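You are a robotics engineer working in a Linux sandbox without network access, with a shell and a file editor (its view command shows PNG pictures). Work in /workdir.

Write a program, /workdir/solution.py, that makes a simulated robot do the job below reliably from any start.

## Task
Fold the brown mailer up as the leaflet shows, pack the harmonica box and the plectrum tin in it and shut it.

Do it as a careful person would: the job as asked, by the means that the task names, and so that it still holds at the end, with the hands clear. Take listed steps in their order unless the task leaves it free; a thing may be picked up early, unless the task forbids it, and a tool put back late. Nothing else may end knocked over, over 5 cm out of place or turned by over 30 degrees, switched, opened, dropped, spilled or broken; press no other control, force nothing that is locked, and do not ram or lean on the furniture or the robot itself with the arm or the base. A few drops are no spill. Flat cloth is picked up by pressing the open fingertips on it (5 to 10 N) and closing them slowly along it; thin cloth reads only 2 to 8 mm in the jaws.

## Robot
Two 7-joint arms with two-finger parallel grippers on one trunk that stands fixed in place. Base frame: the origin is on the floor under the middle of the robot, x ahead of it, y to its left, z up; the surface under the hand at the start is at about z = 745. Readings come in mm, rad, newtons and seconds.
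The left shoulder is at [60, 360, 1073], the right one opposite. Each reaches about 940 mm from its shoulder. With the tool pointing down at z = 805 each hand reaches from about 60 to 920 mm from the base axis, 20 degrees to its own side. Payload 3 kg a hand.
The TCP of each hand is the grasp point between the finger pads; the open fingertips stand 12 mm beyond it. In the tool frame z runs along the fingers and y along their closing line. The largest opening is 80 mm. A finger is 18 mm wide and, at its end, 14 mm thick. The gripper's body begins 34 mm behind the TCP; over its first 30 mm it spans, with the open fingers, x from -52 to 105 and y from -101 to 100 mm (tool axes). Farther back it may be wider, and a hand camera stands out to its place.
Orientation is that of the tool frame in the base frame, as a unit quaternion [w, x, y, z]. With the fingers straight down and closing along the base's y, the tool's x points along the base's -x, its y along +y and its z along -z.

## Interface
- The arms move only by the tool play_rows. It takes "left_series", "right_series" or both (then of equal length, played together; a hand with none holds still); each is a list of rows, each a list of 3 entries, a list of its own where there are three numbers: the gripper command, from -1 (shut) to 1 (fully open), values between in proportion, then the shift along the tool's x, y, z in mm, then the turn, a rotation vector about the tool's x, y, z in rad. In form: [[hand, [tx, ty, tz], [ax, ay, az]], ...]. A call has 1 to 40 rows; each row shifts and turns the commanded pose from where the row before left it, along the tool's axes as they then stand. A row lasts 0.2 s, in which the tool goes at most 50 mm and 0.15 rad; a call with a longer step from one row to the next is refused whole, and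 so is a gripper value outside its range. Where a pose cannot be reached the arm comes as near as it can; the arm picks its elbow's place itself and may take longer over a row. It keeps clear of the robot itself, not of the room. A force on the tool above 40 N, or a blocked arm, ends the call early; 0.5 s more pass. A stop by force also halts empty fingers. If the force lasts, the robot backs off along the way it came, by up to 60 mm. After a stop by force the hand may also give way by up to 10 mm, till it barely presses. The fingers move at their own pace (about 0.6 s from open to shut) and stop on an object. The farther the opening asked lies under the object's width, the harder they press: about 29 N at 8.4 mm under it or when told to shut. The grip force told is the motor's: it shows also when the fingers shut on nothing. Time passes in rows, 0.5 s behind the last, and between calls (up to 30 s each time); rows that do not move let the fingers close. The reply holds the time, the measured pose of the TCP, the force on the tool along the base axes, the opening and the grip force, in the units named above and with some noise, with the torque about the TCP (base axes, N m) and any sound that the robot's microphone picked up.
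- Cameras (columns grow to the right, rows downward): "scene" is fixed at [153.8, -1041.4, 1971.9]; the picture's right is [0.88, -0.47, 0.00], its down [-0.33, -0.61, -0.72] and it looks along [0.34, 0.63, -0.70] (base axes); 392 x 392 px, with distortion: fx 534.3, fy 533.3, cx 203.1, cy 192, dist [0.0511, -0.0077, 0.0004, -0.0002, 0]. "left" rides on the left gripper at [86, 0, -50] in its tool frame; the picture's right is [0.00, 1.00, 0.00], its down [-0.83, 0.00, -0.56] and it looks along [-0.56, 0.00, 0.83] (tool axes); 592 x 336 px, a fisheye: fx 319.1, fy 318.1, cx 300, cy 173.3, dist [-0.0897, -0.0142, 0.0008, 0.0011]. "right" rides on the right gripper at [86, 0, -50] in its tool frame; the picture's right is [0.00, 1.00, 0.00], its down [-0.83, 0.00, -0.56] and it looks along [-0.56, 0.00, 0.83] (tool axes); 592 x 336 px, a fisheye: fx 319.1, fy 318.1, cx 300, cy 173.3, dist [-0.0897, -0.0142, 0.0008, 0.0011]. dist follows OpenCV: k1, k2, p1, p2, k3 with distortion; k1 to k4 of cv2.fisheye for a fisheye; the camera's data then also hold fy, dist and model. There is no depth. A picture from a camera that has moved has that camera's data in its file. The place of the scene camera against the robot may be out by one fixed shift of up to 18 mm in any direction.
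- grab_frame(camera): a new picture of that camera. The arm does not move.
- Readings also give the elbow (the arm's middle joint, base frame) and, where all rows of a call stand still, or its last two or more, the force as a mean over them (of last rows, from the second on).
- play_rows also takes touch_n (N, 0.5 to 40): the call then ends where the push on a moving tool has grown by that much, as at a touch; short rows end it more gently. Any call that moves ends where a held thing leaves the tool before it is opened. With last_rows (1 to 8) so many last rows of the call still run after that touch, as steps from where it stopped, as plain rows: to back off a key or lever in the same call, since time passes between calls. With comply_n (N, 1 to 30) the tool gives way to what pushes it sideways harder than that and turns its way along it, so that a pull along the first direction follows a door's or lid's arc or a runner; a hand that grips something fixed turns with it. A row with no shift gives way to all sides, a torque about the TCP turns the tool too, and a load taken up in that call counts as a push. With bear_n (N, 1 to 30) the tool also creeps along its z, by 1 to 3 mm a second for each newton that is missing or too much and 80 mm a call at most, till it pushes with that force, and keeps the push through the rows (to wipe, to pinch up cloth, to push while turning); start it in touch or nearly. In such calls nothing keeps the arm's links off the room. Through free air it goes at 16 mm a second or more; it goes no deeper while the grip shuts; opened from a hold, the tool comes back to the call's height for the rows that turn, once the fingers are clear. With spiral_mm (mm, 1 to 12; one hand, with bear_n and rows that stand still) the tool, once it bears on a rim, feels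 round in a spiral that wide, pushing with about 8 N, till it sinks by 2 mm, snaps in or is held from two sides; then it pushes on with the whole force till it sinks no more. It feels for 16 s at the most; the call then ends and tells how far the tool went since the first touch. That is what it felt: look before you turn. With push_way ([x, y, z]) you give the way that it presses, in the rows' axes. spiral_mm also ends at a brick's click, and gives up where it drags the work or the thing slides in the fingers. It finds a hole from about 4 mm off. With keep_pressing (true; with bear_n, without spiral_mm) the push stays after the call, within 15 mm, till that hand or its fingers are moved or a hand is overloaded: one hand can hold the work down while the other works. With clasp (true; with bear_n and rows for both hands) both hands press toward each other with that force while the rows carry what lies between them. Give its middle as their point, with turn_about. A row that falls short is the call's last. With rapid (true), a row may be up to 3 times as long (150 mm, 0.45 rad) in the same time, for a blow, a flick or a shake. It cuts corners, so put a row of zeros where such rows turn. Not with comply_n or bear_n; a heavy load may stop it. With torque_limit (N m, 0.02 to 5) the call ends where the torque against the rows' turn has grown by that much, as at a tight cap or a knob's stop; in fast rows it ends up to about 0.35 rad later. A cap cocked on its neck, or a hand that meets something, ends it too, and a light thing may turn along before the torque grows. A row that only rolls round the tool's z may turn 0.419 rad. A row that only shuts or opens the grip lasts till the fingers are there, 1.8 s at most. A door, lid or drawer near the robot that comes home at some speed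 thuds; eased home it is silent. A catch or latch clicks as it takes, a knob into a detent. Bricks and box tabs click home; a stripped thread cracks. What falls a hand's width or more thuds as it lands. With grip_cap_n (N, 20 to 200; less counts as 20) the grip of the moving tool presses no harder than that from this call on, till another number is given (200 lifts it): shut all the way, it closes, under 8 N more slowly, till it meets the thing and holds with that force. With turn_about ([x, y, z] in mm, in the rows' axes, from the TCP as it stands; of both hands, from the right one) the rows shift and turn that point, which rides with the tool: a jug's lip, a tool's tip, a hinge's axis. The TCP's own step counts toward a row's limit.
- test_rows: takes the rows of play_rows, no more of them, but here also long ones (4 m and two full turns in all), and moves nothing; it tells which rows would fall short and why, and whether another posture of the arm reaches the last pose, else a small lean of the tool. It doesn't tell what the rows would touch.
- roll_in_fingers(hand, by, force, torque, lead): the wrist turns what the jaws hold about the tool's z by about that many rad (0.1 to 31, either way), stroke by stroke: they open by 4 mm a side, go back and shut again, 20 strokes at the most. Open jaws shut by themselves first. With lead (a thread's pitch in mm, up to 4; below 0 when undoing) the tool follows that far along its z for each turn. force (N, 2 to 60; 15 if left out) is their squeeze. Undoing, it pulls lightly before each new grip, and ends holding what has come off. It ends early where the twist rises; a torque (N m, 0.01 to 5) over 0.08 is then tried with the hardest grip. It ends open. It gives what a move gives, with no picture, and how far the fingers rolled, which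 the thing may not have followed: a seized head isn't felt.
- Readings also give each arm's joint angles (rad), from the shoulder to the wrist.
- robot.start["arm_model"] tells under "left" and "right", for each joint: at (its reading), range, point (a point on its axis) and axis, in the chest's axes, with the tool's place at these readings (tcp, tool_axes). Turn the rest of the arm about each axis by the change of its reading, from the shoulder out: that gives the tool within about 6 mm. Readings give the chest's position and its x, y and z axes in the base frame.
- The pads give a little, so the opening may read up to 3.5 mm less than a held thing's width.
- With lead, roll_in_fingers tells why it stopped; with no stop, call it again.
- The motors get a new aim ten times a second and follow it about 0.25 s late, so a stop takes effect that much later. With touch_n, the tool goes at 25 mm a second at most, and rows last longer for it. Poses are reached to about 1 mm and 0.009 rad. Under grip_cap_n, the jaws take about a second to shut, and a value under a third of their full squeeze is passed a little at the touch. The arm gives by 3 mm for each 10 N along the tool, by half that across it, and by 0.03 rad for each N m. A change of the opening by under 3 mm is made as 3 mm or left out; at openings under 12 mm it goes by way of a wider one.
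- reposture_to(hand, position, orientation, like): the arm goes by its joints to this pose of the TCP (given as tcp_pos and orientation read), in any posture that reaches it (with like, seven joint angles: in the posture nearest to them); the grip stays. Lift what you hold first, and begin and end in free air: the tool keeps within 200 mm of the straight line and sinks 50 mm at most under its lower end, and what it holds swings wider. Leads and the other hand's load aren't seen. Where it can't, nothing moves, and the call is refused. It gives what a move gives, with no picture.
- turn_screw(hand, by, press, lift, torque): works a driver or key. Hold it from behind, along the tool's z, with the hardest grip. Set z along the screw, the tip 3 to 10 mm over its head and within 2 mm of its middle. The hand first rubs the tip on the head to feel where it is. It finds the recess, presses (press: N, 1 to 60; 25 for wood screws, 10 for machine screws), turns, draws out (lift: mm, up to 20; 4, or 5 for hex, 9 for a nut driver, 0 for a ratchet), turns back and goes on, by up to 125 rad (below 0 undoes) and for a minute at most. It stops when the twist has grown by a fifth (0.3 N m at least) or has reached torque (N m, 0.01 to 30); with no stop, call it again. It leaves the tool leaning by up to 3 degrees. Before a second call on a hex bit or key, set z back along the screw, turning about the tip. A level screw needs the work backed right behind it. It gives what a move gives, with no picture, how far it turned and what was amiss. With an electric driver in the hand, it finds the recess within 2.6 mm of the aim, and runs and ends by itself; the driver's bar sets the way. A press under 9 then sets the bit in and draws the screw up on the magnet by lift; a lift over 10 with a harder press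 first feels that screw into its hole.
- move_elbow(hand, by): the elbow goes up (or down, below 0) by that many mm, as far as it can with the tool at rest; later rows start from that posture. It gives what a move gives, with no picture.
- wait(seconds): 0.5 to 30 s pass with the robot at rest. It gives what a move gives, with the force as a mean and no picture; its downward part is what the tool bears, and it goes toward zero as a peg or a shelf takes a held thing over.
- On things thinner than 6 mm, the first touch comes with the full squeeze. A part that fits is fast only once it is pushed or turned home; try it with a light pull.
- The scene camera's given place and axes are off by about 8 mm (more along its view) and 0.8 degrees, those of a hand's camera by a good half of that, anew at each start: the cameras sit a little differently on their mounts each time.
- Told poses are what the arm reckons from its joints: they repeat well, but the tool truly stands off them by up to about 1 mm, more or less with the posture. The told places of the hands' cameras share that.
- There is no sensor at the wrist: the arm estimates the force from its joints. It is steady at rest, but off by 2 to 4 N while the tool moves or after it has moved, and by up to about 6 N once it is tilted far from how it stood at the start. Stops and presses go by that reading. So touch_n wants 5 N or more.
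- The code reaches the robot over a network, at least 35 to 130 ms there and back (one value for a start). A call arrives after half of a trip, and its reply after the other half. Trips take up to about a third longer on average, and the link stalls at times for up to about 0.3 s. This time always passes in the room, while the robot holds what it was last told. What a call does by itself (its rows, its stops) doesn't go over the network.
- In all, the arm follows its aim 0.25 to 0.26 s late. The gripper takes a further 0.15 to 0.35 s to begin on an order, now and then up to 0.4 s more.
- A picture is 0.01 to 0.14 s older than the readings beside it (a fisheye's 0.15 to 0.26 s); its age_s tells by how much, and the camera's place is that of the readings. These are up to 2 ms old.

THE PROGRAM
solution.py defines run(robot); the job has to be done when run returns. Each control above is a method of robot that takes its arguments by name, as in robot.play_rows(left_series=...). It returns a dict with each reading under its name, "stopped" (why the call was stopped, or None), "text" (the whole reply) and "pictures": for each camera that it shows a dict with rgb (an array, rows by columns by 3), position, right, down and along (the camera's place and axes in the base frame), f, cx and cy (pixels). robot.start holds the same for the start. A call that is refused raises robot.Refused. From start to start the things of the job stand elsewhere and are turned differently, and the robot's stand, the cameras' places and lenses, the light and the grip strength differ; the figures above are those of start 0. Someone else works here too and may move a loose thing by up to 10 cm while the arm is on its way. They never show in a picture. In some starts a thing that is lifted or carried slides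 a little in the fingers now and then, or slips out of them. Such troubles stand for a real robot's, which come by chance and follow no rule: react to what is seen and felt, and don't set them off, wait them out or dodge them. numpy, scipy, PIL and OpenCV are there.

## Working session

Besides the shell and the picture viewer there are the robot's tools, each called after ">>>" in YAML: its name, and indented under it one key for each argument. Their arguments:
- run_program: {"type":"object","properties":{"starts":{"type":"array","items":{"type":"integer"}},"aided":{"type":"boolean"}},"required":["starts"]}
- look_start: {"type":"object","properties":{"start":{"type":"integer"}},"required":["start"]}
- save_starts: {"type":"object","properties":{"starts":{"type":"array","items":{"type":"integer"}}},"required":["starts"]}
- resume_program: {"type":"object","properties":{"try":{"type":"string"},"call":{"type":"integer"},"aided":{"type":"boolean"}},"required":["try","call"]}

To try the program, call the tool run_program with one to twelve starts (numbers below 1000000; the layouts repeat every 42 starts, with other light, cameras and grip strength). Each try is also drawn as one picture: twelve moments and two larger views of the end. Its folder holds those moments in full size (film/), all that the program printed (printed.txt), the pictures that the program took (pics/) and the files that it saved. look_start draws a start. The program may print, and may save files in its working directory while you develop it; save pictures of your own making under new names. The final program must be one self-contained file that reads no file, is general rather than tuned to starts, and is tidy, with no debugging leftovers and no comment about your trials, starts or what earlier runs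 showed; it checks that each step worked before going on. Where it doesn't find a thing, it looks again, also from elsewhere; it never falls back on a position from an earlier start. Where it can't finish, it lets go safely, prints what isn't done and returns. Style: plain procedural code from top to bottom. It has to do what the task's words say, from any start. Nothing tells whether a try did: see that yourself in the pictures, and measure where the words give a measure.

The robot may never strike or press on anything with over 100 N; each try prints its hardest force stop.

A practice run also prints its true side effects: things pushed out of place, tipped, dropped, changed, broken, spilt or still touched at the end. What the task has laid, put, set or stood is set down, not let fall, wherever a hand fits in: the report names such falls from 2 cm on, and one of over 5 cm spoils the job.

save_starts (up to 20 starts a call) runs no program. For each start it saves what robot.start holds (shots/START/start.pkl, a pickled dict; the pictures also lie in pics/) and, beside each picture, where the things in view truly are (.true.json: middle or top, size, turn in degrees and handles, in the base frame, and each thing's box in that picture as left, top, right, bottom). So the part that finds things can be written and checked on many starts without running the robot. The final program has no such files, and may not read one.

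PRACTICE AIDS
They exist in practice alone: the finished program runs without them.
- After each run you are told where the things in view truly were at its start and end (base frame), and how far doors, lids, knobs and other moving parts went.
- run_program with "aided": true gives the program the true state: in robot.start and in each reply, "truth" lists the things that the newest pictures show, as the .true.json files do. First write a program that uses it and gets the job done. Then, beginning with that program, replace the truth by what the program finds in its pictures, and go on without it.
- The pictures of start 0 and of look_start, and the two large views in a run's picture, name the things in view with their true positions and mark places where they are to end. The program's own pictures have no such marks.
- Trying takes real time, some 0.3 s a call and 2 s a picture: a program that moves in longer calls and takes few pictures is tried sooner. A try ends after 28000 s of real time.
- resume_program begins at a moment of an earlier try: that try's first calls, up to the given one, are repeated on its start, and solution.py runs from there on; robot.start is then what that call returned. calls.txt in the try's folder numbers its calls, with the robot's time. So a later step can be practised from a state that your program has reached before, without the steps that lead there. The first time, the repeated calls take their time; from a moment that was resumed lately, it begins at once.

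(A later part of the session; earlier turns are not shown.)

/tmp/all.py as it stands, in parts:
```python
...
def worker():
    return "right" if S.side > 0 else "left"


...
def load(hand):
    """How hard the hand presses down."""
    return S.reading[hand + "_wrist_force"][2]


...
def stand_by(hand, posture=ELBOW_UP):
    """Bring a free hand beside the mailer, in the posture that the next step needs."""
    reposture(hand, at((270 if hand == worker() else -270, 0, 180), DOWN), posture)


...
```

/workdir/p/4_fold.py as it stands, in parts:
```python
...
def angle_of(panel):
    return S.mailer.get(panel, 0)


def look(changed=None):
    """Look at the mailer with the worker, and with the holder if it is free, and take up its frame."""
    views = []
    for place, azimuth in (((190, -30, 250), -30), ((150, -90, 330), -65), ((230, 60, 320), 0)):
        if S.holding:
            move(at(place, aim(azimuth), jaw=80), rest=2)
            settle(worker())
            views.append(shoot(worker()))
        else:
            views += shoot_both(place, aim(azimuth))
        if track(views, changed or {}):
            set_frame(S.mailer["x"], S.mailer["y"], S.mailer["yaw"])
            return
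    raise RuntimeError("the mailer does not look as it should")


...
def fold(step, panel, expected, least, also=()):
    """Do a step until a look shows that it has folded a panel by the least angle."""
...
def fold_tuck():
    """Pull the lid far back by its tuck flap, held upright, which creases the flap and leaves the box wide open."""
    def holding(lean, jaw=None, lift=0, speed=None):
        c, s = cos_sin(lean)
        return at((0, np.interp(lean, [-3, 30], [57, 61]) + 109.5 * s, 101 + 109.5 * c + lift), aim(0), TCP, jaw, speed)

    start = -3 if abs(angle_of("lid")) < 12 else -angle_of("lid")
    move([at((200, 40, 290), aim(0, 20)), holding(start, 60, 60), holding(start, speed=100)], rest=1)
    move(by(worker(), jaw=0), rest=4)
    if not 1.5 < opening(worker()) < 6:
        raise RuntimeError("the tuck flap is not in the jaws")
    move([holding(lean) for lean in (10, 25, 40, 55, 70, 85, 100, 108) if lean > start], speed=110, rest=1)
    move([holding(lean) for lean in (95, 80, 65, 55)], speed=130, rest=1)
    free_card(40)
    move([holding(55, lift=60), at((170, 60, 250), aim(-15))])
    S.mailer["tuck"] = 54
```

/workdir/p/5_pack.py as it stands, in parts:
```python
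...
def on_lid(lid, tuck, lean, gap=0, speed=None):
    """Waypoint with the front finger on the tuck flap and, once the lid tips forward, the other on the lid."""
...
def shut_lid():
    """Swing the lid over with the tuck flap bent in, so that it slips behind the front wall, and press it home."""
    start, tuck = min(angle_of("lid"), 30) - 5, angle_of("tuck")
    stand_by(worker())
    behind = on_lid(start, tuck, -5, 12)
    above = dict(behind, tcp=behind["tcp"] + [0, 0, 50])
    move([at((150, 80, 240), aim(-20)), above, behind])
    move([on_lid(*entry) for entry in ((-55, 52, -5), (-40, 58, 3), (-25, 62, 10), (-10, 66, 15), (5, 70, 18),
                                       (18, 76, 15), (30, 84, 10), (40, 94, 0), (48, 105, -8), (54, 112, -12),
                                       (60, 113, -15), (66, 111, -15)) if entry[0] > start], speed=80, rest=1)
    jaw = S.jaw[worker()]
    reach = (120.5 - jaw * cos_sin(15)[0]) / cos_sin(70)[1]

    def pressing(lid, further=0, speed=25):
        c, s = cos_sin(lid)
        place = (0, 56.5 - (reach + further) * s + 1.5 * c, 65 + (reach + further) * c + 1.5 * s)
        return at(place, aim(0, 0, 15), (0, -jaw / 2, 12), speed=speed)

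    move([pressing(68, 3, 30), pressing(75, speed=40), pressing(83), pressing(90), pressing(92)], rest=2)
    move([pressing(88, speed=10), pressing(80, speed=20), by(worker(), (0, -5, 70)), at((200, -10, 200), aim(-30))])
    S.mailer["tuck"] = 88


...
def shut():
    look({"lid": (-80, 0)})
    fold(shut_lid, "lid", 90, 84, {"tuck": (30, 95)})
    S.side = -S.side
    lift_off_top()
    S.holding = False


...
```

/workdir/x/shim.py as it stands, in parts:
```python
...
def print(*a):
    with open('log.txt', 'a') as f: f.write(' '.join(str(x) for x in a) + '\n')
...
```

>>> resume_program:
  try: "runs/049_start195"
  call: 98
  aided: true

```text
start 195: the program ran to its end; ended at 603 s after 174 calls; force stops 0; side effects: none; picture: runs/056_start195/film.png
truly, at the start (base frame, mm): brown mailer middle [536.0, 157.0, 746.0], turned -78.0 degrees; harmonica box middle [707.0, 374.0, 756.0], turned -4.0 degrees; brown mailer inside top [540.0, 158.0, 748.0], turned -78.0 degrees; plectrum tin middle [751.0, -166.0, 754.0], turned -129.0 degrees; brown mailer right inner wall middle [575.0, -28.0, 746.0], turned to 0.0 degrees (shut 90.0, open 0.0); reel table middle [565.0, -320.0, 752.0], turned -90.0 degrees; empty reel middle [690.0, -352.0, 750.0], turned -90.0 degrees; brown mailer left inner wall middle [496.0, 342.0, 746.0], turned to 0.0 degrees (shut 90.0, open 0.0); brown mailer left wall top middle [504.0, 309.0, 746.0], turned to 0.0 degrees (shut 90.0, open 0.0); brown mailer right wall top middle [568.0, 6.0, 746.0], turned to 0.0 degrees (shut 90.0, open 0.0); brown mailer left outer wall middle [511.0, 275.0, 746.0], turned to -0.0 degrees (shut 90.0, open 0.0); reel nut middle [490.0, -305.0, 752.0], turned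 -90.0 degrees; brown mailer left back ear middle [598.0, 283.0, 746.0], turned to 0.0 degrees (shut 90.0, open 0.0); brown mailer right outer wall middle [560.0, 40.0, 746.0], turned to -0.0 degrees (shut 90.0, open 0.0); brown mailer left front ear middle [428.0, 247.0, 746.0], turned to -0.0 degrees (shut 90.0, open 0.0); brown mailer right back ear middle [643.0, 68.0, 746.0], turned to 0.0 degrees (shut 90.0, open 0.0)
truly, at the end (base frame, mm): brown mailer right wall top middle [478.0, 3.0, 810.0], turned to 86.8 degrees (shut 90.0, open 0.0); reel nut middle [490.0, -305.0, 752.0], turned -90.0 degrees; brown mailer left wall top middle [479.0, 173.0, 810.0], turned to 89.9 degrees (shut 90.0, open 0.0); brown mailer right outer wall middle [478.0, -1.0, 778.0], turned to 89.6 degrees (shut 90.0, open 0.0); brown mailer right inner wall middle [478.0, 6.0, 779.0], turned to 92.6 degrees (shut 90.0, open 0.0); brown mailer right lid wing middle [479.0, 13.0, 786.0], turned to 94.9 degrees (shut 90.0, open 0.0); reel table middle [565.0, -320.0, 752.0], turned -90.0 degrees; brown mailer left lid wing middle [479.0, 163.0, 786.0], turned to 94.2 degrees (shut 90.0, open 0.0); brown mailer left outer wall middle [479.0, 176.0, 778.0], turned to 89.6 degrees (shut 90.0, open 0.0); brown mailer left inner wall middle [479.0, 169.0, 779.0], turned to 89.5 degrees (shut 90.0, open 0.0); playback head middle [440.0, -385.0, 765.0], turned -90.0 degrees; brown mailer lid middle [479.0, 88.0, 809.0], turned to 89.3 degrees (shut 90.0, open 0.0); roller cap middle [510.0, -400.0, 751.0], turned -90.0 degrees; brown mailer tuck flap middle [425.0, 88.0, 781.0], turned to 90.3 degrees (shut 90.0, open 0.0); erase head middle [440.0, -425.0, 765.0], turned -90.0 degrees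; brown mailer front wall middle [422.0, 88.0, 778.0], turned to 89.2 degrees (shut 90.0, open 0.0)
truly, parts that move: brown mailer right inner wall turns from 90 (shut) to 0 (open) degrees: 0 at the start, -0.5 to 114.8 on the way, 92.6 at the end; brown mailer left inner wall turns from 90 (shut) to 0 (open) degrees: 0 at the start, -0.6 to 102.3 on the way, 89.5 at the end; brown mailer left wall top turns from 90 (shut) to 0 (open) degrees: 0 at the start, -0.8 to 99.5 on the way, 89.9 at the end; brown mailer right wall top turns from 90 (shut) to 0 (open) degrees: 0 at the start, -0.7 to 87.9 on the way, 86.8 at the end; brown mailer left outer wall turns from 90 (shut) to 0 (open) degrees: -0 at the start, -2.5 to 90.4 on the way, 89.6 at the end; brown mailer left back ear turns from 90 (shut) to 0 (open) degrees: 0 at the start, 0 to 90 on the way, 89.5 at the end; brown mailer right outer wall turns from 90 (shut) to 0 (open) degrees: -0 at the start, -2.7 to 90.4 on the way, 89.6 at the end; brown mailer left front ear turns from 90 (shut) to 0 (open) degrees: -0 at the start, -0 to 90 on the way, 89.5 at the end
```

```bash
cd /workdir; ./lg | cut -c1-230
```

```text
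== /workdir/runs/056_start195
#### step 3 fold_side_walls from call 98
102 237s hold_leaning_front |l w2.9 |r F1,-2,16 e0,2,6 > F=81 B=52 lfe=79 lbe=88 rfe=77 rbe=90
107 254s straighten_walls |l F-2,-1,7 w2.9 > F=92 B=91
      seen ok 0.06 -0.6,-1.0,0.3 B 91/91
114 268s raise_side_wall |l F-2,1,6 e0,1,3 w2.9 > rfe=89 ro=85 rt=8 ri=6
119 277s roll_inner_wall |l F-2,1,7 e0,1,3 w2.9 > ro=89 rt=82 ri=86 M0,3,1 y0 t1
   !! call 124 ['heard: click, click']
   124 (11, 7)      z 20.5 Fz 25 w 9.5 gf 16 o 90 t 80 i 100 tab 82.0,1.9 B 87
   126 (16, 14.5)   z 20.7 Fz 12 w 14.5 gf 0 o 90 t 79 i 100 tab 80.7,2.0 B 88
   127 (12, 14.5)   z 19.7 Fz 19 w 14.8 gf 1 o 90 t 88 i 92 tab 82.0,1.0 B 88
129 297s latch_inner_wall |l F-4,1,7 w2.9 > B=88 rt=87 ri=92
      seen ok 0.07 0.4,-0.6,-0.1 
134 310s hold_upright_front- |l F-3,-1,8 w2.9 |r w2.9
137 317s free_card- |r w2.9
143 329s raise_side_wall- |r w2.9 > lfe=89 lo=86 lt=6 li=6
148 338s roll_inner_wall- |l w21.2 |r w2.9 > lo=89 lt=95 li=67
   !! call 152 ['heard: click, click']
   152 (11, 7)      z 20.6 Fz 27 w 9.5 gf 16 o 90 t 82 i 98 tab 82.0,1.6 B 89
   154 (16, 14.5)   z 20.4 Fz 12 w 14.5 gf 0 o 90 t 87 i 92 tab 80.7,1.2 B 89
   155 (12, 14.5)   z 20.0 Fz 21 w 14.5 gf 0 o 90 t 90 i 90 tab 81.5,0.8 B 89
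157 358s latch_inner_wall- |r w2.9 > lt=90 li=90
      seen ok 0.07 -0.2,-1.7,-0.2 
#### step 4 fold_lid_flaps from call 159
166 379s fold_wing- |r w2.9 > B=91 lw=94
      seen ok 0.07 0.4,-1.6,-0.3 
172 393s hold_top |l F-1,0,18 e0,2,6 |r w2.9
175 399s free_card |l F-1,0,18 e0,2,6
183 422s fold_wing |l F-2,1,15 e0,1,5 > rw=95 M3,0,0 y0 t0
      seen ok 0.10 -1.2,-2.1,0.1 rw 90/95
192 445s   free_card |l F-2,0,15 e0,1,5 > L=-54 T=53 M2,3,0 y0 t0
193 448s fold_tuck |l F-2,1,14 e0,1,5 M2,3,1 y0 t0
      seen ok 0.07 -1.5,-1.5,0.3 L -50/-54
#### step 5 pack_tin from call 195
      item plec -1.8,-1.7,-0.1 true [648.0, -194.0, 754.0] 0
201 461s pick plec |l F-2,1,13 e0,1,5 |r w50.4
   !! call 202 ['stopped in row 10 (right hand): the held thing left the tool; the commanded pose is now the measured one']
205 469s carry |l F-2,0,16 e0,1,5
      item plec None true [499.0, -127.0, 754.0] 0
      item plec -7.8,-4.1,0.1 true [499.0, -127.0, 754.0] 0
      item plec -0.1,-0.8,0.6 true [499.0, -127.0, 754.0] 0
216 486s pick plec |l F-1,0,17 e0,1,5 |r w50.5
217 489s carry |l F-1,0,16 e0,1,5 |r w50.5
218 491s carry |l F-2,0,17 e0,1,5 |r w50.5 > L=-86
      item plec 2.2,-0.9,0.4 true [481.0, 87.0, 757.0] 0
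      item plec 2.0,-2.1,1.2 true [510.0, 86.0, 757.0] 0
#### step 6 pack_harmonica from call 227
231 515s hold_top- |l F-1,0,16 e0,1,5 |r F0,-3,23 e-1,2,7 > L=-57
      item harm -0.8,-0.3,0.2 true [707.0, 374.0, 756.0] 0
238 531s pick- harm |l w33.1 |r F0,-2,23 e-1,2,7
239 536s carry- |l w33.1 |r F1,-2,23 e-1,2,7
240 539s carry- |l w33.1 |r F0,-3,24 e-1,2,7
      item harm -3.7,0.5,0.1 true [463.0, 88.0, 759.0] 0
#### step 7 shut from call 244
      seen ok 0.05 -0.2,-1.5,0.5 L -54/-57
248 554s   . |l w21.8 |r F0,-4,24 e-1,2,7 > L=-68 T=61
249 556s   . |r F-1,-4,24 e-1,2,7 > L=-57 T=53
250 558s   . |r F-1,-4,23 e-1,2,7
251 559s   . |r F-1,-4,23 e-1,2,7
252 562s   . |r F-1,-4,23 e-1,2,7
253 563s   . |r F-1,-3,24 e-1,2,7
254 564s   . |r F-1,-3,23 e-1,2,7
255 567s   . |r F-1,-3,24 e-1,2,7
256 571s   . |r F-1,-3,24 e-1,2,7
256 571s shut_lid- |r F-1,-3,24 e-1,2,7
      seen ok 0.29 -0.1,-1.6,0.3 L 1/-57
260 580s   . |r F0,-4,23 e-1,2,7
261 582s   . |r F0,-3,23 e-1,2,7 > L=-38 T=56
262 583s   . |r F-1,-3,22 e-1,2,7 > L=-8 T=61
263 585s   . |r F-1,-3,23 e-1,2,7 > L=19 T=71
264 587s   . |l w53.8 |r F-1,-3,23 e-1,2,7 > L=42 T=87
265 589s   . |l w51.1 |r F-2,-3,23 e-1,2,7 > L=56 T=108
266 590s   . |r F-1,-3,24 e-1,2,7 > L=65
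267 593s   . |r F0,-2,22 e0,2,7 > F=89 L=89 T=90 M-2,0,0 y1 t0
268 596s   . |r F2,-2,22 e0,2,7 M-2,0,0 y1 t0
268 596s shut_lid- |r F2,-2,22 e0,2,7 M-2,0,0 y1 t0
      seen ok 0.08 0.7,-0.5,-0.2 L 89/89; T 86/90
DONE
272 603s end > F=89 B=91 L=89 T=90 lfe=90 lbe=90 lw=94 lo=90 lt=90 li=90 rfe=90 rbe=90 rw=95 ro=90 rt=87 ri=93 [array([-1., 31., 12.]), array([ -2., -16.,  14.])]
```

```bash
cd /workdir
./rc 056_start195 200 206; ./rc 056_start195 244 270; python3 - <<'E'
import pickle
V=pickle.load(open('/workdir/runs/056_start195/views.pkl','rb'))
for i,v in enumerate(V): print(i,v['call'],v.get('n'),v.get('changed'),{k:round(v['belief'].get(k,0)) for k in ('lid','tuck','back','front')})
E
```

```text
frame [481.  86. 745.] -92.0
200 457s l(-87,-11,73)w59 F-2,1,13 r(273,174,8)w80 M0,0,2 y-92 t0 ri=93 li=89 lt=90 rt=87 lo=90 lbe=90 ro=90 lfe=90 rbe=90 F=90 rfe=90 B=89 lw=94 L=-54 rw=95 T=53
201 461s l(-87,-11,73)w59 F-2,1,13 r(273,174,9)w50 M0,0,2 y-92 t0 
203 465s l(-87,-11,73)w59 F-2,0,16 r(196,4,84)w0 M0,0,2 y-92 t0 
204 467s l(-87,-11,73)w59 F-2,0,16 r(196,4,84)w0 M0,0,2 y-92 t0 
205 469s l(-87,-11,73)w59 F-2,0,16 r(196,5,142)w80 M0,0,2 y-92 t0 
206 470s l(-87,-11,73)w59 F-2,1,16 r(195,5,203)w80 M0,0,2 y-92 t0 
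frame [481.  86. 745.] -92.0
245 547s l(-192,-33,250)w80 r(81,-9,75)w60 F0,-4,23 M0,0,1 y-92 t0 ri=93 li=90 lt=90 rt=87 lo=90 lbe=90 ro=90 lfe=90 rbe=90 F=90 rfe=90 B=89 lw=94 L=-57 rw=95 T=53
248 554s l(-2,188,163)w22 r(81,-9,75)w60 F0,-4,24 M0,0,1 y-92 t0 L=-68 T=61
249 556s l(-2,135,191)w19 r(81,-9,75)w60 F0,-4,24 M0,0,1 y-92 t0 L=-57 T=53
250 558s l(-1,71,192)w50 r(81,-9,75)w60 F-1,-4,23 M0,0,1 y-92 t0 
251 559s l(-1,23,158)w80 r(81,-9,75)w60 F-1,-4,23 M0,0,1 y-92 t0 
252 562s l(0,-18,125)w52 r(81,-9,75)w60 F-1,-4,23 M0,0,1 y-92 t0 
253 563s l(0,-19,98)w52 r(81,-9,75)w60 F-1,-3,24 M0,0,1 y-92 t0 
254 564s l(0,-18,79)w64 r(81,-9,75)w60 F-1,-3,23 M0,0,1 y-92 t0 
255 567s l(0,-39,57)w64 r(81,-9,75)w60 F-1,-3,24 M0,0,1 y-92 t0 
256 571s l(-200,-13,200)w64 r(81,-9,75)w60 F-1,-3,24 M0,0,1 y-92 t0 
257 572s l(-190,-33,250)w80 r(81,-9,75)w60 F0,-3,23 M0,0,1 y-92 t0 
260 580s l(-2,199,152)w20 r(81,-9,75)w60 F0,-4,23 M-1,0,1 y-92 t0 
261 582s l(-1,136,191)w20 r(81,-9,75)w60 F0,-3,23 M-1,0,1 y-92 t0 L=-38 T=56
262 583s l(0,71,192)w50 r(81,-9,75)w60 F-1,-3,22 M-1,0,1 y-92 t0 L=-8 T=61
263 585s l(0,23,159)w80 r(81,-9,75)w60 F-1,-3,23 M-1,0,1 y-92 t0 L=19 T=71
264 587s l(0,-18,125)w54 r(81,-9,75)w60 F-1,-3,23 M-1,0,1 y-92 t0 L=42 T=87
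265 589s l(0,-20,98)w51 r(81,-9,75)w60 F-1,-3,23 M-1,0,1 y-92 t0 L=56 T=108
266 590s l(0,-19,79)w64 r(81,-9,75)w60 F-1,-3,24 M-1,0,1 y-92 t0 L=65 T=106
267 593s l(0,-39,57)w65 r(82,-9,74)w60 F0,-2,22 M-2,-2,1 y-90 t0 L=89 T=90
268 596s l(-200,-13,201)w65 r(82,-9,74)w60 F2,-2,22 M-2,-2,1 y-90 t0 
269 598s l(-190,-34,251)w80 r(82,-9,74)w60 F1,-3,23 M-2,-3,1 y-90 t0 
0 109 1 {'back': (55, 95)} {'lid': 0, 'tuck': 0, 'back': 84, 'front': 91}
1 131 1 {} {'lid': 0, 'tuck': 0, 'back': 88, 'front': 90}
2 159 1 {} {'lid': 0, 'tuck': 1, 'back': 88, 'front': 90}
3 168 1 {'left wing': [0, np.float64(117.0)]} {'lid': 1, 'tuck': 1, 'back': 89, 'front': 88}
4 185 1 {'right wing': [0, np.float64(117.0)]} {'lid': -1, 'tuck': 1, 'back': 91, 'front': 87}
5 195 1 {'lid': [np.float64(-79.0), 0]} {'lid': -54, 'tuck': 54, 'back': 90, 'front': 88}
6 198 None None {'lid': -50, 'tuck': 54, 'back': 87, 'front': 87}
7 208 None None {'lid': -50, 'tuck': 54, 'back': 87, 'front': 87}
8 210 None None {'lid': -50, 'tuck': 54, 'back': 87, 'front': 87}
9 213 None None {'lid': -50, 'tuck': 54, 'back': 87, 'front': 87}
10 222 None None {'lid': -50, 'tuck': 54, 'back': 87, 'front': 87}
11 227 None None {'lid': -50, 'tuck': 54, 'back': 87, 'front': 87}
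12 235 None None {'lid': -50, 'tuck': 54, 'back': 87, 'front': 87}
13 244 None None {'lid': -50, 'tuck': 54, 'back': 87, 'front': 87}
14 246 1 {'lid': (-80, 0)} {'lid': -50, 'tuck': 54, 'back': 87, 'front': 87}
15 258 1 {'lid': [0, np.float64(115.0)], 'tuck': (30, 95)} {'lid': 90, 'tuck': 88, 'back': 87, 'front': 88}
16 270 1 {'lid': [0, np.float64(115.0)], 'tuck': (30, 95)} {'lid': 90, 'tuck': 88, 'back': 89, 'front': 88}
```

View /workdir/runs/056_start195/film.png

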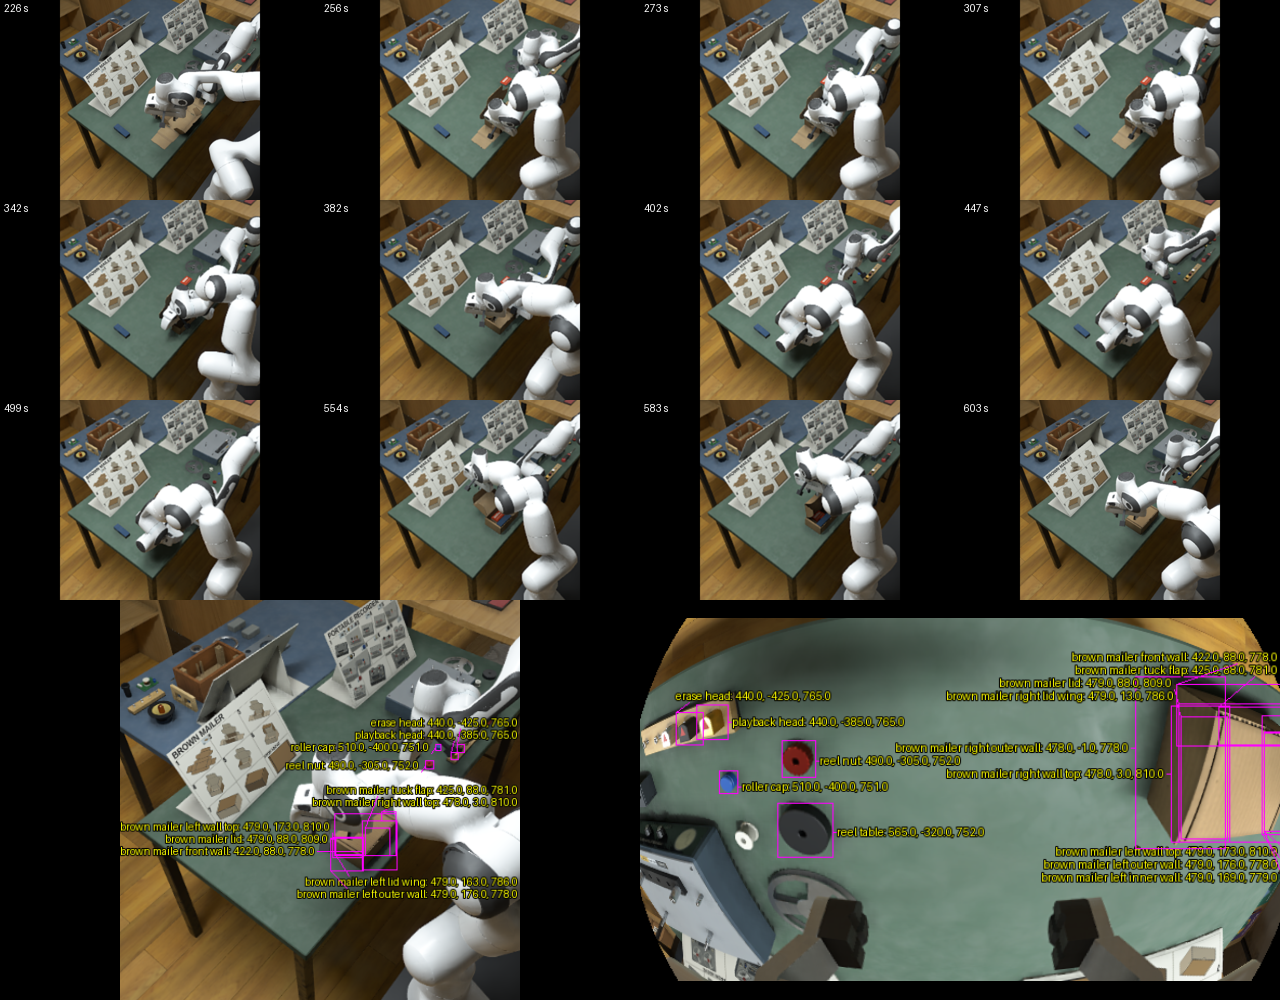

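```bash
cd /workdir; python3 - <<'E'
s=open('p/5_pack.py').read()
s=s.replace('''    start, tuck = min(angle_of("lid"), 30) - 5, angle_of("tuck")
    stand_by(worker())
    behind = on_lid(start, tuck, -5, 12)
''','''    start = min(lid_angle(), 30) - 4
    stand_by(worker())
    behind = on_lid(start, 52, -5, 14)
''')
s=s.replace('''fold(shut_lid, "lid", 90, 84, {"tuck": (30, 95)})''','''fold(shut_lid, "lid", 90, 84, {"lid": (-75, 95), "tuck": (50, 90)})''')
open('p/5_pack.py','w').write(s)
s=open('p/4_fold.py').read()
s=s.replace('''def look(changed=None):''','''def lid_angle():
    """How far the lid leans forward from upright."""
    return angle_of("back") + angle_of("lid") - 90


def look(changed=None):''')
s=s.replace('''    start = -3 if abs(angle_of("lid")) < 12 else -angle_of("lid")''','''    start = -3 if abs(lid_angle()) < 12 else -lid_angle()''')
open('p/4_fold.py','w').write(s)
E
timeout 500 python3 dry.py 27 | tail -3 | cut -c1-200; ./mk
```

```text
  push [458.  95. -90.] (1, 1)
The mailer is folded, packed and shut.
  432s roll_inner_wall:1190 hands=3.62@10; roll_inner_wall:1193 hands=4.20@0
```

>>> run_program:
  starts: [420,421,424,425,426,428,431,448,459,461]
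  aided: true

```text
start 420: the program ran to its end; ended at 559 s after 244 calls; force stops 1, the hardest at 40 N; side effects: band mailer front is still touched; band mailer left roll is still touched; band mailer left dust is still touched; picture: runs/057_start420/film.png
truly, at the start (base frame, mm): brown mailer middle [597.0, 1.0, 746.0], turned -113.0 degrees; harmonica box middle [751.0, 208.0, 756.0], turned 95.0 degrees; brown mailer inside top [601.0, -1.0, 748.0], turned -113.0 degrees; plectrum tin middle [632.0, -303.0, 754.0], turned 176.0 degrees; brown mailer left front ear middle [559.0, 136.0, 746.0], turned to -0.0 degrees (shut 90.0, open 0.0); brown mailer left inner wall middle [670.0, 175.0, 746.0], turned to 0.0 degrees (shut 90.0, open 0.0); brown mailer left wall top middle [657.0, 144.0, 746.0], turned to 0.0 degrees (shut 90.0, open 0.0); brown mailer left outer wall middle [643.0, 112.0, 746.0], turned to -0.0 degrees (shut 90.0, open 0.0); brown mailer right inner wall middle [525.0, -174.0, 746.0], turned to 0.0 degrees (shut 90.0, open 0.0); brown mailer right wall top middle [538.0, -142.0, 746.0], turned to 0.0 degrees (shut 90.0, open 0.0); brown mailer right outer wall middle [551.0, -110.0, 746.0], turned to -0.0 degrees (shut 90.0, open 0.0); brown mailer left back ear middle [719.0, 69.0, 746.0], turned to 0.0 degrees (shut 90.0, open 0.0); brown mailer front wall middle [516.0, 34.0, 746.0], turned to 0.0 degrees (shut 90.0, open 0.0); brown mailer right back ear middle [635.0, -134.0, 746.0], turned to 0.0 degrees (shut 90.0, open 0.0); reel nut middle [540.0, -455.0, 752.0], turned -90.0 degrees; brown mailer right front ear middle [475.0, -68.0, 746.0], turned to -0.0 degrees (shut 90.0, open 0.0)
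truly, at the end (base frame, mm): brown mailer middle [530.0, 15.0, 757.0], turned -79.0 degrees; harmonica box middle [757.0, 220.0, 756.0], turned 90.0 degrees; brown mailer inside top [534.0, 16.0, 759.0], turned -79.0 degrees; plectrum tin middle [688.0, -299.0, 754.0], turned -90.0 degrees; brown mailer left wall top middle [512.0, 105.0, 809.0], turned to 93.3 degrees (shut 90.0, open 0.0); brown mailer left inner wall middle [513.0, 98.0, 779.0], turned to 86.0 degrees (shut 90.0, open 0.0); brown mailer left outer wall middle [512.0, 105.0, 778.0], turned to 89.5 degrees (shut 90.0, open 0.0); brown mailer left lid wing middle [553.0, 102.0, 867.0], turned to 115.7 degrees (shut 90.0, open 0.0); brown mailer front wall middle [473.0, 7.0, 788.0], turned to 88.6 degrees (shut 90.0, open 0.0); brown mailer back wall middle [585.0, 30.0, 788.0], turned to 88.7 degrees (shut 90.0, open 0.0); brown mailer lid middle [587.0, 40.0, 874.0], turned to -1.6 degrees (shut 90.0, open 0.0); brown mailer right wall top middle [545.0, -61.0, 830.0], turned to 87.5 degrees (shut 90.0, open 0.0); brown mailer right inner wall middle [545.0, -61.0, 799.0], turned to 91.8 degrees (shut 90.0, open 0.0); brown mailer right lid wing middle [579.0, -37.0, 885.0], turned to 93.8 degrees (shut 90.0, open 0.0); brown mailer right outer wall middle [547.0, -68.0, 799.0], turned to 89.5 degrees (shut 90.0, open 0.0); brown mailer tuck flap middle [588.0, 51.0, 956.0], turned to 1.1 degrees (shut 90.0, open 0.0)
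truly, parts that move: brown mailer left front ear turns from 90 (shut) to 0 (open) degrees: -0 at the start, -0 to 154.5 on the way, 89.5 at the end; brown mailer left inner wall turns from 90 (shut) to 0 (open) degrees: 0 at the start, -0.5 to 105.6 on the way, 86 at the end; brown mailer left wall top turns from 90 (shut) to 0 (open) degrees: 0 at the start, -0.7 to 99.4 on the way, 93.3 at the end; brown mailer left outer wall turns from 90 (shut) to 0 (open) degrees: -0 at the start, -3.2 to 90.4 on the way, 89.5 at the end; brown mailer right inner wall turns from 90 (shut) to 0 (open) degrees: 0 at the start, -0.6 to 116.1 on the way, 91.8 at the end; brown mailer right wall top turns from 90 (shut) to 0 (open) degrees: 0 at the start, -0.7 to 88.8 on the way, 87.5 at the end; brown mailer right outer wall turns from 90 (shut) to 0 (open) degrees: -0 at the start, -2.8 to 90.4 on the way, 89.5 at the end; brown mailer left back ear turns from 90 (shut) to 0 (open) degrees: 0 at the start, -0.8 to 171.2 on the way, 89.5 at the end

start 421: the program ran to its end; ended at 403 s after 184 calls; force stops 0; side effects: band mailer front is still touched; picture: runs/057_start421/film.png
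truly, at the start (base frame, mm): brown mailer middle [513.0, 23.0, 746.0], turned -100.0 degrees; harmonica box middle [676.0, 212.0, 756.0], turned 70.0 degrees; brown mailer inside top [517.0, 22.0, 748.0], turned -100.0 degrees; plectrum tin middle [613.0, -250.0, 754.0], turned 87.0 degrees; brown mailer right inner wall middle [480.0, -163.0, 747.0], turned to -0.0 degrees (shut 90.0, open 0.0); brown mailer right wall top middle [486.0, -130.0, 746.0], turned to -0.0 degrees (shut 90.0, open 0.0); brown mailer right back ear middle [579.0, -101.0, 746.0], turned to 0.0 degrees (shut 90.0, open 0.0); brown mailer right lid wing middle [667.0, -107.0, 747.0], turned to 0.0 degrees (shut 90.0, open 0.0); brown mailer right outer wall middle [492.0, -95.0, 746.0], turned to -0.0 degrees (shut 90.0, open 0.0); brown mailer left inner wall middle [546.0, 209.0, 746.0], turned to 0.0 degrees (shut 90.0, open 0.0); brown mailer left wall top middle [540.0, 175.0, 746.0], turned to 0.0 degrees (shut 90.0, open 0.0); brown mailer left front ear middle [447.0, 146.0, 746.0], turned to -0.0 degrees (shut 90.0, open 0.0); brown mailer left outer wall middle [534.0, 141.0, 746.0], turned to -0.0 degrees (shut 90.0, open 0.0); reel table middle [515.0, -470.0, 752.0], turned -90.0 degrees; brown mailer right front ear middle [408.0, -70.0, 747.0], turned to -0.0 degrees (shut 90.0, open 0.0); brown mailer left back ear middle [618.0, 116.0, 746.0], turned to 0.0 degrees (shut 90.0, open 0.0)
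truly, at the end (base frame, mm): brown mailer middle [479.0, -5.0, 747.0], turned -88.0 degrees; harmonica box middle [676.0, 212.0, 756.0], turned 70.0 degrees; brown mailer inside top [483.0, -5.0, 748.0], turned -88.0 degrees; plectrum tin middle [647.0, -289.0, 754.0], turned 90.0 degrees; brown mailer left front ear middle [444.0, 83.0, 776.0], turned to 79.3 degrees (shut 90.0, open 0.0); brown mailer front wall middle [423.0, -7.0, 778.0], turned to 91.5 degrees (shut 90.0, open 0.0); brown mailer left outer wall middle [474.0, 115.0, 747.0], turned to 0.7 degrees (shut 90.0, open 0.0); brown mailer left back ear middle [521.0, 85.0, 784.0], turned to 81.8 degrees (shut 90.0, open 0.0); brown mailer left wall top middle [473.0, 150.0, 747.0], turned to -0.1 degrees (shut 90.0, open 0.0); brown mailer back wall middle [548.0, -3.0, 776.0], turned to 67.0 degrees (shut 90.0, open 0.0); brown mailer left inner wall middle [472.0, 184.0, 748.0], turned to 0.1 degrees (shut 90.0, open 0.0); brown mailer right wall top middle [484.0, -133.0, 799.0], turned to 40.2 degrees (shut 90.0, open 0.0); brown mailer right front ear middle [451.0, -92.0, 776.0], turned to 87.9 degrees (shut 90.0, open 0.0); brown mailer right inner wall middle [482.0, -103.0, 813.0], turned to 69.6 degrees (shut 90.0, open 0.0); brown mailer right lid wing middle [585.0, -102.0, 856.0], turned to 0.0 degrees (shut 90.0, open 0.0); brown mailer right outer wall middle [483.0, -113.0, 771.0], turned to 51.5 degrees (shut 90.0, open 0.0)
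truly, parts that move: brown mailer right inner wall turns from 90 (shut) to 0 (open) degrees: -0 at the start, -0.8 to 119 on the way, 69.6 at the end; brown mailer right wall top turns from 90 (shut) to 0 (open) degrees: -0 at the start, -1 to 77 on the way, 40.2 at the end; brown mailer right back ear turns from 90 (shut) to 0 (open) degrees: 0 at the start, -1.1 to 172 on the way, 89.3 at the end; brown mailer right lid wing turns from 90 (shut) to 0 (open) degrees: 0 at the start, 0 to 0 on the way, 0 at the end; brown mailer right outer wall turns from 90 (shut) to 0 (open) degrees: -0 at the start, -3.2 to 90.4 on the way, 51.5 at the end; brown mailer left inner wall turns from 90 (shut) to 0 (open) degrees: 0 at the start, 0 to 0.8 on the way, 0.1 at the end; brown mailer left wall top turns from 90 (shut) to 0 (open) degrees: 0 at the start, -0.1 to 0.4 on the way, -0.1 at the end; brown mailer left front ear turns from 90 (shut) to 0 (open) degrees: -0 at the start, -0 to 154.5 on the way, 79.3 at the end

start 424: the program ran to its end; ended at 653 s after 300 calls; force stops 0; side effects: none; picture: runs/057_start424/film.png
truly, at the start (base frame, mm): brown mailer middle [568.0, -50.0, 746.0], turned -65.0 degrees; harmonica box middle [681.0, 221.0, 756.0], turned -155.0 degrees; brown mailer inside top [572.0, -48.0, 748.0], turned -65.0 degrees; plectrum tin middle [778.0, -147.0, 754.0], turned 85.0 degrees; brown mailer left inner wall middle [489.0, 122.0, 746.0], turned to 0.0 degrees (shut 90.0, open 0.0); brown mailer left wall top middle [504.0, 91.0, 746.0], turned to 0.0 degrees (shut 90.0, open 0.0); brown mailer left back ear middle [601.0, 86.0, 746.0], turned to 0.0 degrees (shut 90.0, open 0.0); brown mailer left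 lid wing middle [685.0, 114.0, 746.0], turned to 0.0 degrees (shut 90.0, open 0.0); brown mailer left outer wall middle [518.0, 59.0, 746.0], turned to -0.0 degrees (shut 90.0, open 0.0); brown mailer right wall top middle [633.0, -191.0, 746.0], turned to 0.0 degrees (shut 90.0, open 0.0); brown mailer right inner wall middle [647.0, -222.0, 746.0], turned to 0.0 degrees (shut 90.0, open 0.0); brown mailer right outer wall middle [618.0, -159.0, 746.0], turned to -0.0 degrees (shut 90.0, open 0.0); brown mailer right front ear middle [535.0, -186.0, 746.0], turned to -0.0 degrees (shut 90.0, open 0.0); brown mailer right back ear middle [693.0, -114.0, 746.0], turned to 0.0 degrees (shut 90.0, open 0.0); brown mailer left front ear middle [444.0, 14.0, 746.0], turned to -0.0 degrees (shut 90.0, open 0.0); brown mailer front wall middle [488.0, -87.0, 746.0], turned to 0.0 degrees (shut 90.0, open 0.0)
truly, at the end (base frame, mm): brown mailer right wall top middle [482.0, -81.0, 810.0], turned to 87.1 degrees (shut 90.0, open 0.0); brown mailer left wall top middle [480.0, 90.0, 809.0], turned to 94.2 degrees (shut 90.0, open 0.0); brown mailer right outer wall middle [482.0, -84.0, 778.0], turned to 89.6 degrees (shut 90.0, open 0.0); brown mailer right inner wall middle [482.0, -77.0, 779.0], turned to 92.3 degrees (shut 90.0, open 0.0); brown mailer right lid wing middle [482.0, -70.0, 785.0], turned to 95.9 degrees (shut 90.0, open 0.0); brown mailer left lid wing middle [481.0, 80.0, 785.0], turned to 94.4 degrees (shut 90.0, open 0.0); brown mailer left outer wall middle [480.0, 93.0, 778.0], turned to 89.6 degrees (shut 90.0, open 0.0); brown mailer left inner wall middle [480.0, 86.0, 778.0], turned to 85.1 degrees (shut 90.0, open 0.0); reel nut middle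 [490.0, -455.0, 752.0], turned -90.0 degrees; brown mailer lid middle [481.0, 4.0, 808.0], turned to 90.1 degrees (shut 90.0, open 0.0); reel table middle [565.0, -470.0, 752.0], turned -90.0 degrees; brown mailer tuck flap middle [427.0, 4.0, 779.0], turned to 89.5 degrees (shut 90.0, open 0.0); brown mailer front wall middle [424.0, 4.0, 778.0], turned to 89.2 degrees (shut 90.0, open 0.0); brown mailer back wall middle [537.0, 5.0, 778.0], turned to 91.1 degrees (shut 90.0, open 0.0); playback head middle [440.0, -535.0, 765.0], turned -90.0 degrees; roller cap middle [510.0, -550.0, 751.0], turned -90.0 degrees
truly, parts that move: brown mailer left inner wall turns from 90 (shut) to 0 (open) degrees: 0 at the start, -0.5 to 110.7 on the way, 85.1 at the end; brown mailer left wall top turns from 90 (shut) to 0 (open) degrees: 0 at the start, -0.7 to 99.5 on the way, 94.2 at the end; brown mailer left back ear turns from 90 (shut) to 0 (open) degrees: 0 at the start, -0.6 to 171.9 on the way, 89.5 at the end; brown mailer left lid wing turns from 90 (shut) to 0 (open) degrees: 0 at the start, 0 to 172 on the way, 94.4 at the end; brown mailer left outer wall turns from 90 (shut) to 0 (open) degrees: -0 at the start, -2.4 to 90.4 on the way, 89.6 at the end; brown mailer right wall top turns from 90 (shut) to 0 (open) degrees: 0 at the start, -0.7 to 88.3 on the way, 87.1 at the end; brown mailer right inner wall turns from 90 (shut) to 0 (open) degrees: 0 at the start, -0.5 to 118.7 on the way, 92.3 at the end; brown mailer right outer wall turns from 90 (shut) to 0 (open) degrees: -0 at the start, -2.7 to 90.4 on the way, 89.6 at the end

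start 425: the program ran to its end; ended at 526 s after 229 calls; force stops 1, the hardest at 40 N; side effects: band mailer left dust is still touched; band mailer left roll is still touched; picture: runs/057_start425/film.png
truly, at the start (base frame, mm): brown mailer middle [491.0, 12.0, 746.0], turned -121.0 degrees; harmonica box middle [675.0, 321.0, 756.0], turned 127.0 degrees; brown mailer inside top [495.0, 10.0, 748.0], turned -121.0 degrees; plectrum tin middle [749.0, -240.0, 754.0], turned -151.0 degrees; brown mailer right lid wing middle [589.0, -164.0, 746.0], turned to 0.0 degrees (shut 90.0, open 0.0); brown mailer tuck flap middle [711.0, -121.0, 746.0], turned to -0.0 degrees (shut 90.0, open 0.0); brown mailer lid middle [641.0, -78.0, 746.0], turned to -0.0 degrees (shut 90.0, open 0.0); brown mailer right back ear middle [508.0, -127.0, 746.0], turned to 0.0 degrees (shut 90.0, open 0.0); brown mailer back wall middle [567.0, -34.0, 746.0], turned to -0.0 degrees (shut 90.0, open 0.0); brown mailer left inner wall middle [590.0, 174.0, 746.0], turned to 0.0 degrees (shut 90.0, open 0.0); brown mailer left front ear middle [474.0, 151.0, 746.0], turned to -0.0 degrees (shut 90.0, open 0.0); brown mailer left wall top middle [572.0, 144.0, 746.0], turned to 0.0 degrees (shut 90.0, open 0.0); brown mailer left lid wing middle [693.0, 7.0, 746.0], turned to 0.0 degrees (shut 90.0, open 0.0); reel table middle [515.0, -370.0, 752.0], turned -90.0 degrees; empty reel middle [640.0, -402.0, 750.0], turned -90.0 degrees; brown mailer left outer wall middle [554.0, 115.0, 746.0], turned to -0.0 degrees (shut 90.0, open 0.0)
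truly, at the end (base frame, mm): brown mailer middle [491.0, 52.0, 760.0], turned -88.0 degrees; harmonica box middle [675.0, 321.0, 756.0], turned 127.0 degrees; brown mailer inside top [494.0, 52.0, 761.0], turned -88.0 degrees; plectrum tin middle [749.0, -240.0, 754.0], turned -151.0 degrees; brown mailer left wall top middle [487.0, 145.0, 809.0], turned to 94.5 degrees (shut 90.0, open 0.0); brown mailer left inner wall middle [487.0, 137.0, 779.0], turned to 84.9 degrees (shut 90.0, open 0.0); brown mailer left outer wall middle [487.0, 144.0, 778.0], turned to 89.6 degrees (shut 90.0, open 0.0); brown mailer left lid wing middle [528.0, 143.0, 868.0], turned to 102.2 degrees (shut 90.0, open 0.0); brown mailer front wall middle [434.0, 54.0, 790.0], turned to 89.9 degrees (shut 90.0, open 0.0); brown mailer back wall middle [547.0, 59.0, 791.0], turned to 88.7 degrees (shut 90.0, open 0.0); brown mailer lid middle [553.0, 72.0, 876.0], turned to -4.7 degrees (shut 90.0, open 0.0); brown mailer right wall top middle [494.0, -23.0, 835.0], turned to 87.6 degrees (shut 90.0, open 0.0); brown mailer right inner wall middle [494.0, -24.0, 804.0], turned to 91.7 degrees (shut 90.0, open 0.0); brown mailer right outer wall middle [494.0, -31.0, 804.0], turned to 89.6 degrees (shut 90.0, open 0.0); brown mailer tuck flap middle [561.0, 85.0, 957.0], turned to 1.1 degrees (shut 90.0, open 0.0); brown mailer right lid wing middle [534.0, -10.0, 891.0], turned to 76.2 degrees (shut 90.0, open 0.0)
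truly, parts that move: brown mailer right lid wing turns from 90 (shut) to 0 (open) degrees: 0 at the start, 0 to 172 on the way, 76.2 at the end; brown mailer tuck flap turns from 90 (shut) to 0 (open) degrees: -0 at the start, -0.4 to 1.4 on the way, 1.1 at the end; brown mailer lid turns from 90 (shut) to 0 (open) degrees: -0 at the start, -7.2 to 9.8 on the way, -4.7 at the end; brown mailer right back ear turns from 90 (shut) to 0 (open) degrees: 0 at the start, -0.6 to 169.7 on the way, 89.5 at the end; brown mailer back wall turns from 90 (shut) to 0 (open) degrees: -0 at the start, -5.1 to 134.8 on the way, 88.7 at the end; brown mailer left inner wall turns from 90 (shut) to 0 (open) degrees: 0 at the start, -0.8 to 100.2 on the way, 84.9 at the end; brown mailer left front ear turns from 90 (shut) to 0 (open) degrees: -0 at the start, -0 to 153.2 on the way, 89.5 at the end; brown mailer left wall top turns from 90 (shut) to 0 (open) degrees: 0 at the start, -1 to 99.4 on the way, 94.5 at the end

start 426: the program ran to its end; ended at 462 s after 200 calls; force stops 1, the hardest at 40 N; side effects: none; picture: runs/057_start426/film.png
truly, at the start (base frame, mm): brown mailer middle [577.0, -133.0, 746.0], turned -83.0 degrees; harmonica box middle [642.0, 267.0, 756.0], turned 16.0 degrees; brown mailer inside top [581.0, -133.0, 748.0], turned -83.0 degrees; plectrum tin middle [717.0, -341.0, 754.0], turned 65.0 degrees; brown mailer right inner wall middle [599.0, -321.0, 746.0], turned to 0.0 degrees (shut 90.0, open 0.0); brown mailer right wall top middle [595.0, -287.0, 746.0], turned to 0.0 degrees (shut 90.0, open 0.0); reel table middle [565.0, -470.0, 752.0], turned -90.0 degrees; brown mailer right outer wall middle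 [591.0, -253.0, 746.0], turned to -0.0 degrees (shut 90.0, open 0.0); brown mailer left inner wall middle [554.0, 54.0, 746.0], turned to 0.0 degrees (shut 90.0, open 0.0); reel nut middle [490.0, -455.0, 752.0], turned -90.0 degrees; brown mailer right front ear middle [504.0, -253.0, 746.0], turned to -0.0 degrees (shut 90.0, open 0.0); brown mailer left back ear middle [650.0, -14.0, 746.0], turned to 0.0 degrees (shut 90.0, open 0.0); brown mailer right back ear middle [676.0, -232.0, 746.0], turned to 0.0 degrees (shut 90.0, open 0.0); brown mailer left wall top middle [558.0, 20.0, 746.0], turned to 0.0 degrees (shut 90.0, open 0.0); brown mailer left lid wing middle [738.0, -13.0, 746.0], turned to 0.0 degrees (shut 90.0, open 0.0); empty reel middle [690.0, -502.0, 750.0], turned -90.0 degrees
truly, at the end (base frame, mm): brown mailer middle [540.0, -11.0, 803.0], turned -82.0 degrees; harmonica box middle [640.0, 267.0, 756.0], turned -90.0 degrees; plectrum tin middle [795.0, -398.0, 754.0], turned 67.0 degrees; brown mailer left outer wall middle [560.0, 81.0, 803.0], turned to 89.6 degrees (shut 90.0, open 0.0); brown mailer left wall top middle [591.0, 82.0, 803.0], turned to 87.9 degrees (shut 90.0, open 0.0); brown mailer front wall middle [571.0, -6.0, 859.0], turned to 90.1 degrees (shut 90.0, open 0.0); brown mailer back wall middle [572.0, -6.0, 747.0], turned to 90.2 degrees (shut 90.0, open 0.0); brown mailer left lid wing middle [647.0, 81.0, 770.0], turned to 92.9 degrees (shut 90.0, open 0.0); brown mailer right inner wall middle [584.0, -87.0, 803.0], turned to 92.0 degrees (shut 90.0, open 0.0); brown mailer lid middle [657.0, 6.0, 747.0], turned to 0.4 degrees (shut 90.0, open 0.0); brown mailer right outer wall middle [584.0, -94.0, 803.0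], turned to 89.6 degrees (shut 90.0, open 0.0); brown mailer right lid wing middle [669.0, -80.0, 768.0], turned to 66.3 degrees (shut 90.0, open 0.0); brown mailer tuck flap middle [733.0, 16.0, 765.0], turned to 37.3 degrees (shut 90.0, open 0.0); reel table middle [565.0, -470.0, 752.0], turned -90.0 degrees; reel nut middle [490.0, -455.0, 752.0], turned -90.0 degrees; empty reel middle [690.0, -502.0, 750.0], turned -90.0 degrees
truly, parts that move: brown mailer right inner wall turns from 90 (shut) to 0 (open) degrees: 0 at the start, -0.8 to 118.9 on the way, 92 at the end; brown mailer right wall top turns from 90 (shut) to 0 (open) degrees: 0 at the start, -1 to 88.7 on the way, 87.4 at the end; brown mailer right outer wall turns from 90 (shut) to 0 (open) degrees: -0 at the start, -2.6 to 90.4 on the way, 89.6 at the end; brown mailer left inner wall turns from 90 (shut) to 0 (open) degrees: 0 at the start, -0.8 to 110.7 on the way, 91.4 at the end; brown mailer right front ear turns from 90 (shut) to 0 (open) degrees: -0 at the start, -0 to 152.1 on the way, 89.5 at the end; brown mailer left back ear turns from 90 (shut) to 0 (open) degrees: 0 at the start, -0.8 to 171.6 on the way, 89.5 at the end; brown mailer right back ear turns from 90 (shut) to 0 (open) degrees: 0 at the start, -0.8 to 171.1 on the way, 89.5 at the end; brown mailer left wall top turns from 90 (shut) to 0 (open) degrees: 0 at the start, -1 to 99.3 on the way, 87.9 at the end

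start 428: the program ran to its end; ended at 610 s after 271 calls; force stops 1, the hardest at 40 N; side effects: band mailer front is still touched; band mailer left dust is still touched; band mailer left roll is still touched; picture: runs/057_start428/film.png
truly, at the start (base frame, mm): brown mailer middle [504.0, 62.0, 746.0], turned -71.0 degrees; harmonica box middle [646.0, 308.0, 756.0], turned -148.0 degrees; brown mailer inside top [508.0, 63.0, 748.0], turned -71.0 degrees; plectrum tin middle [567.0, -215.0, 754.0], turned 69.0 degrees; brown mailer right inner wall middle [565.0, -117.0, 746.0], turned to 0.0 degrees (shut 90.0, open 0.0); brown mailer right wall top middle [554.0, -85.0, 746.0], turned to 0.0 degrees (shut 90.0, open 0.0); brown mailer right outer wall middle [543.0, -52.0, 746.0], turned to -0.0 degrees (shut 90.0, open 0.0); brown mailer right front ear middle [457.0, -70.0, 746.0], turned to -0.0 degrees (shut 90.0, open 0.0); brown mailer right back ear middle [622.0, -15.0, 746.0], turned to 0.0 degrees (shut 90.0, open 0.0); brown mailer left inner wall middle [444.0, 241.0, 746.0], turned to 0.0 degrees (shut 90.0, open 0.0); brown mailer left back ear middle [552.0, 194.0, 746.0], turned to 0.0 degrees (shut 90.0, open 0.0); brown mailer left wall top middle [455.0, 209.0, 746.0], turned to 0.0 degrees (shut 90.0, open 0.0); brown mailer left lid wing middle [638.0, 213.0, 746.0], turned to 0.0 degrees (shut 90.0, open 0.0); brown mailer left outer wall middle [466.0, 176.0, 746.0], turned to -0.0 degrees (shut 90.0, open 0.0); brown mailer right lid wing middle [702.0, 22.0, 746.0], turned to 0.0 degrees (shut 90.0, open 0.0); reel nut middle [490.0, -405.0, 752.0], turned -90.0 degrees
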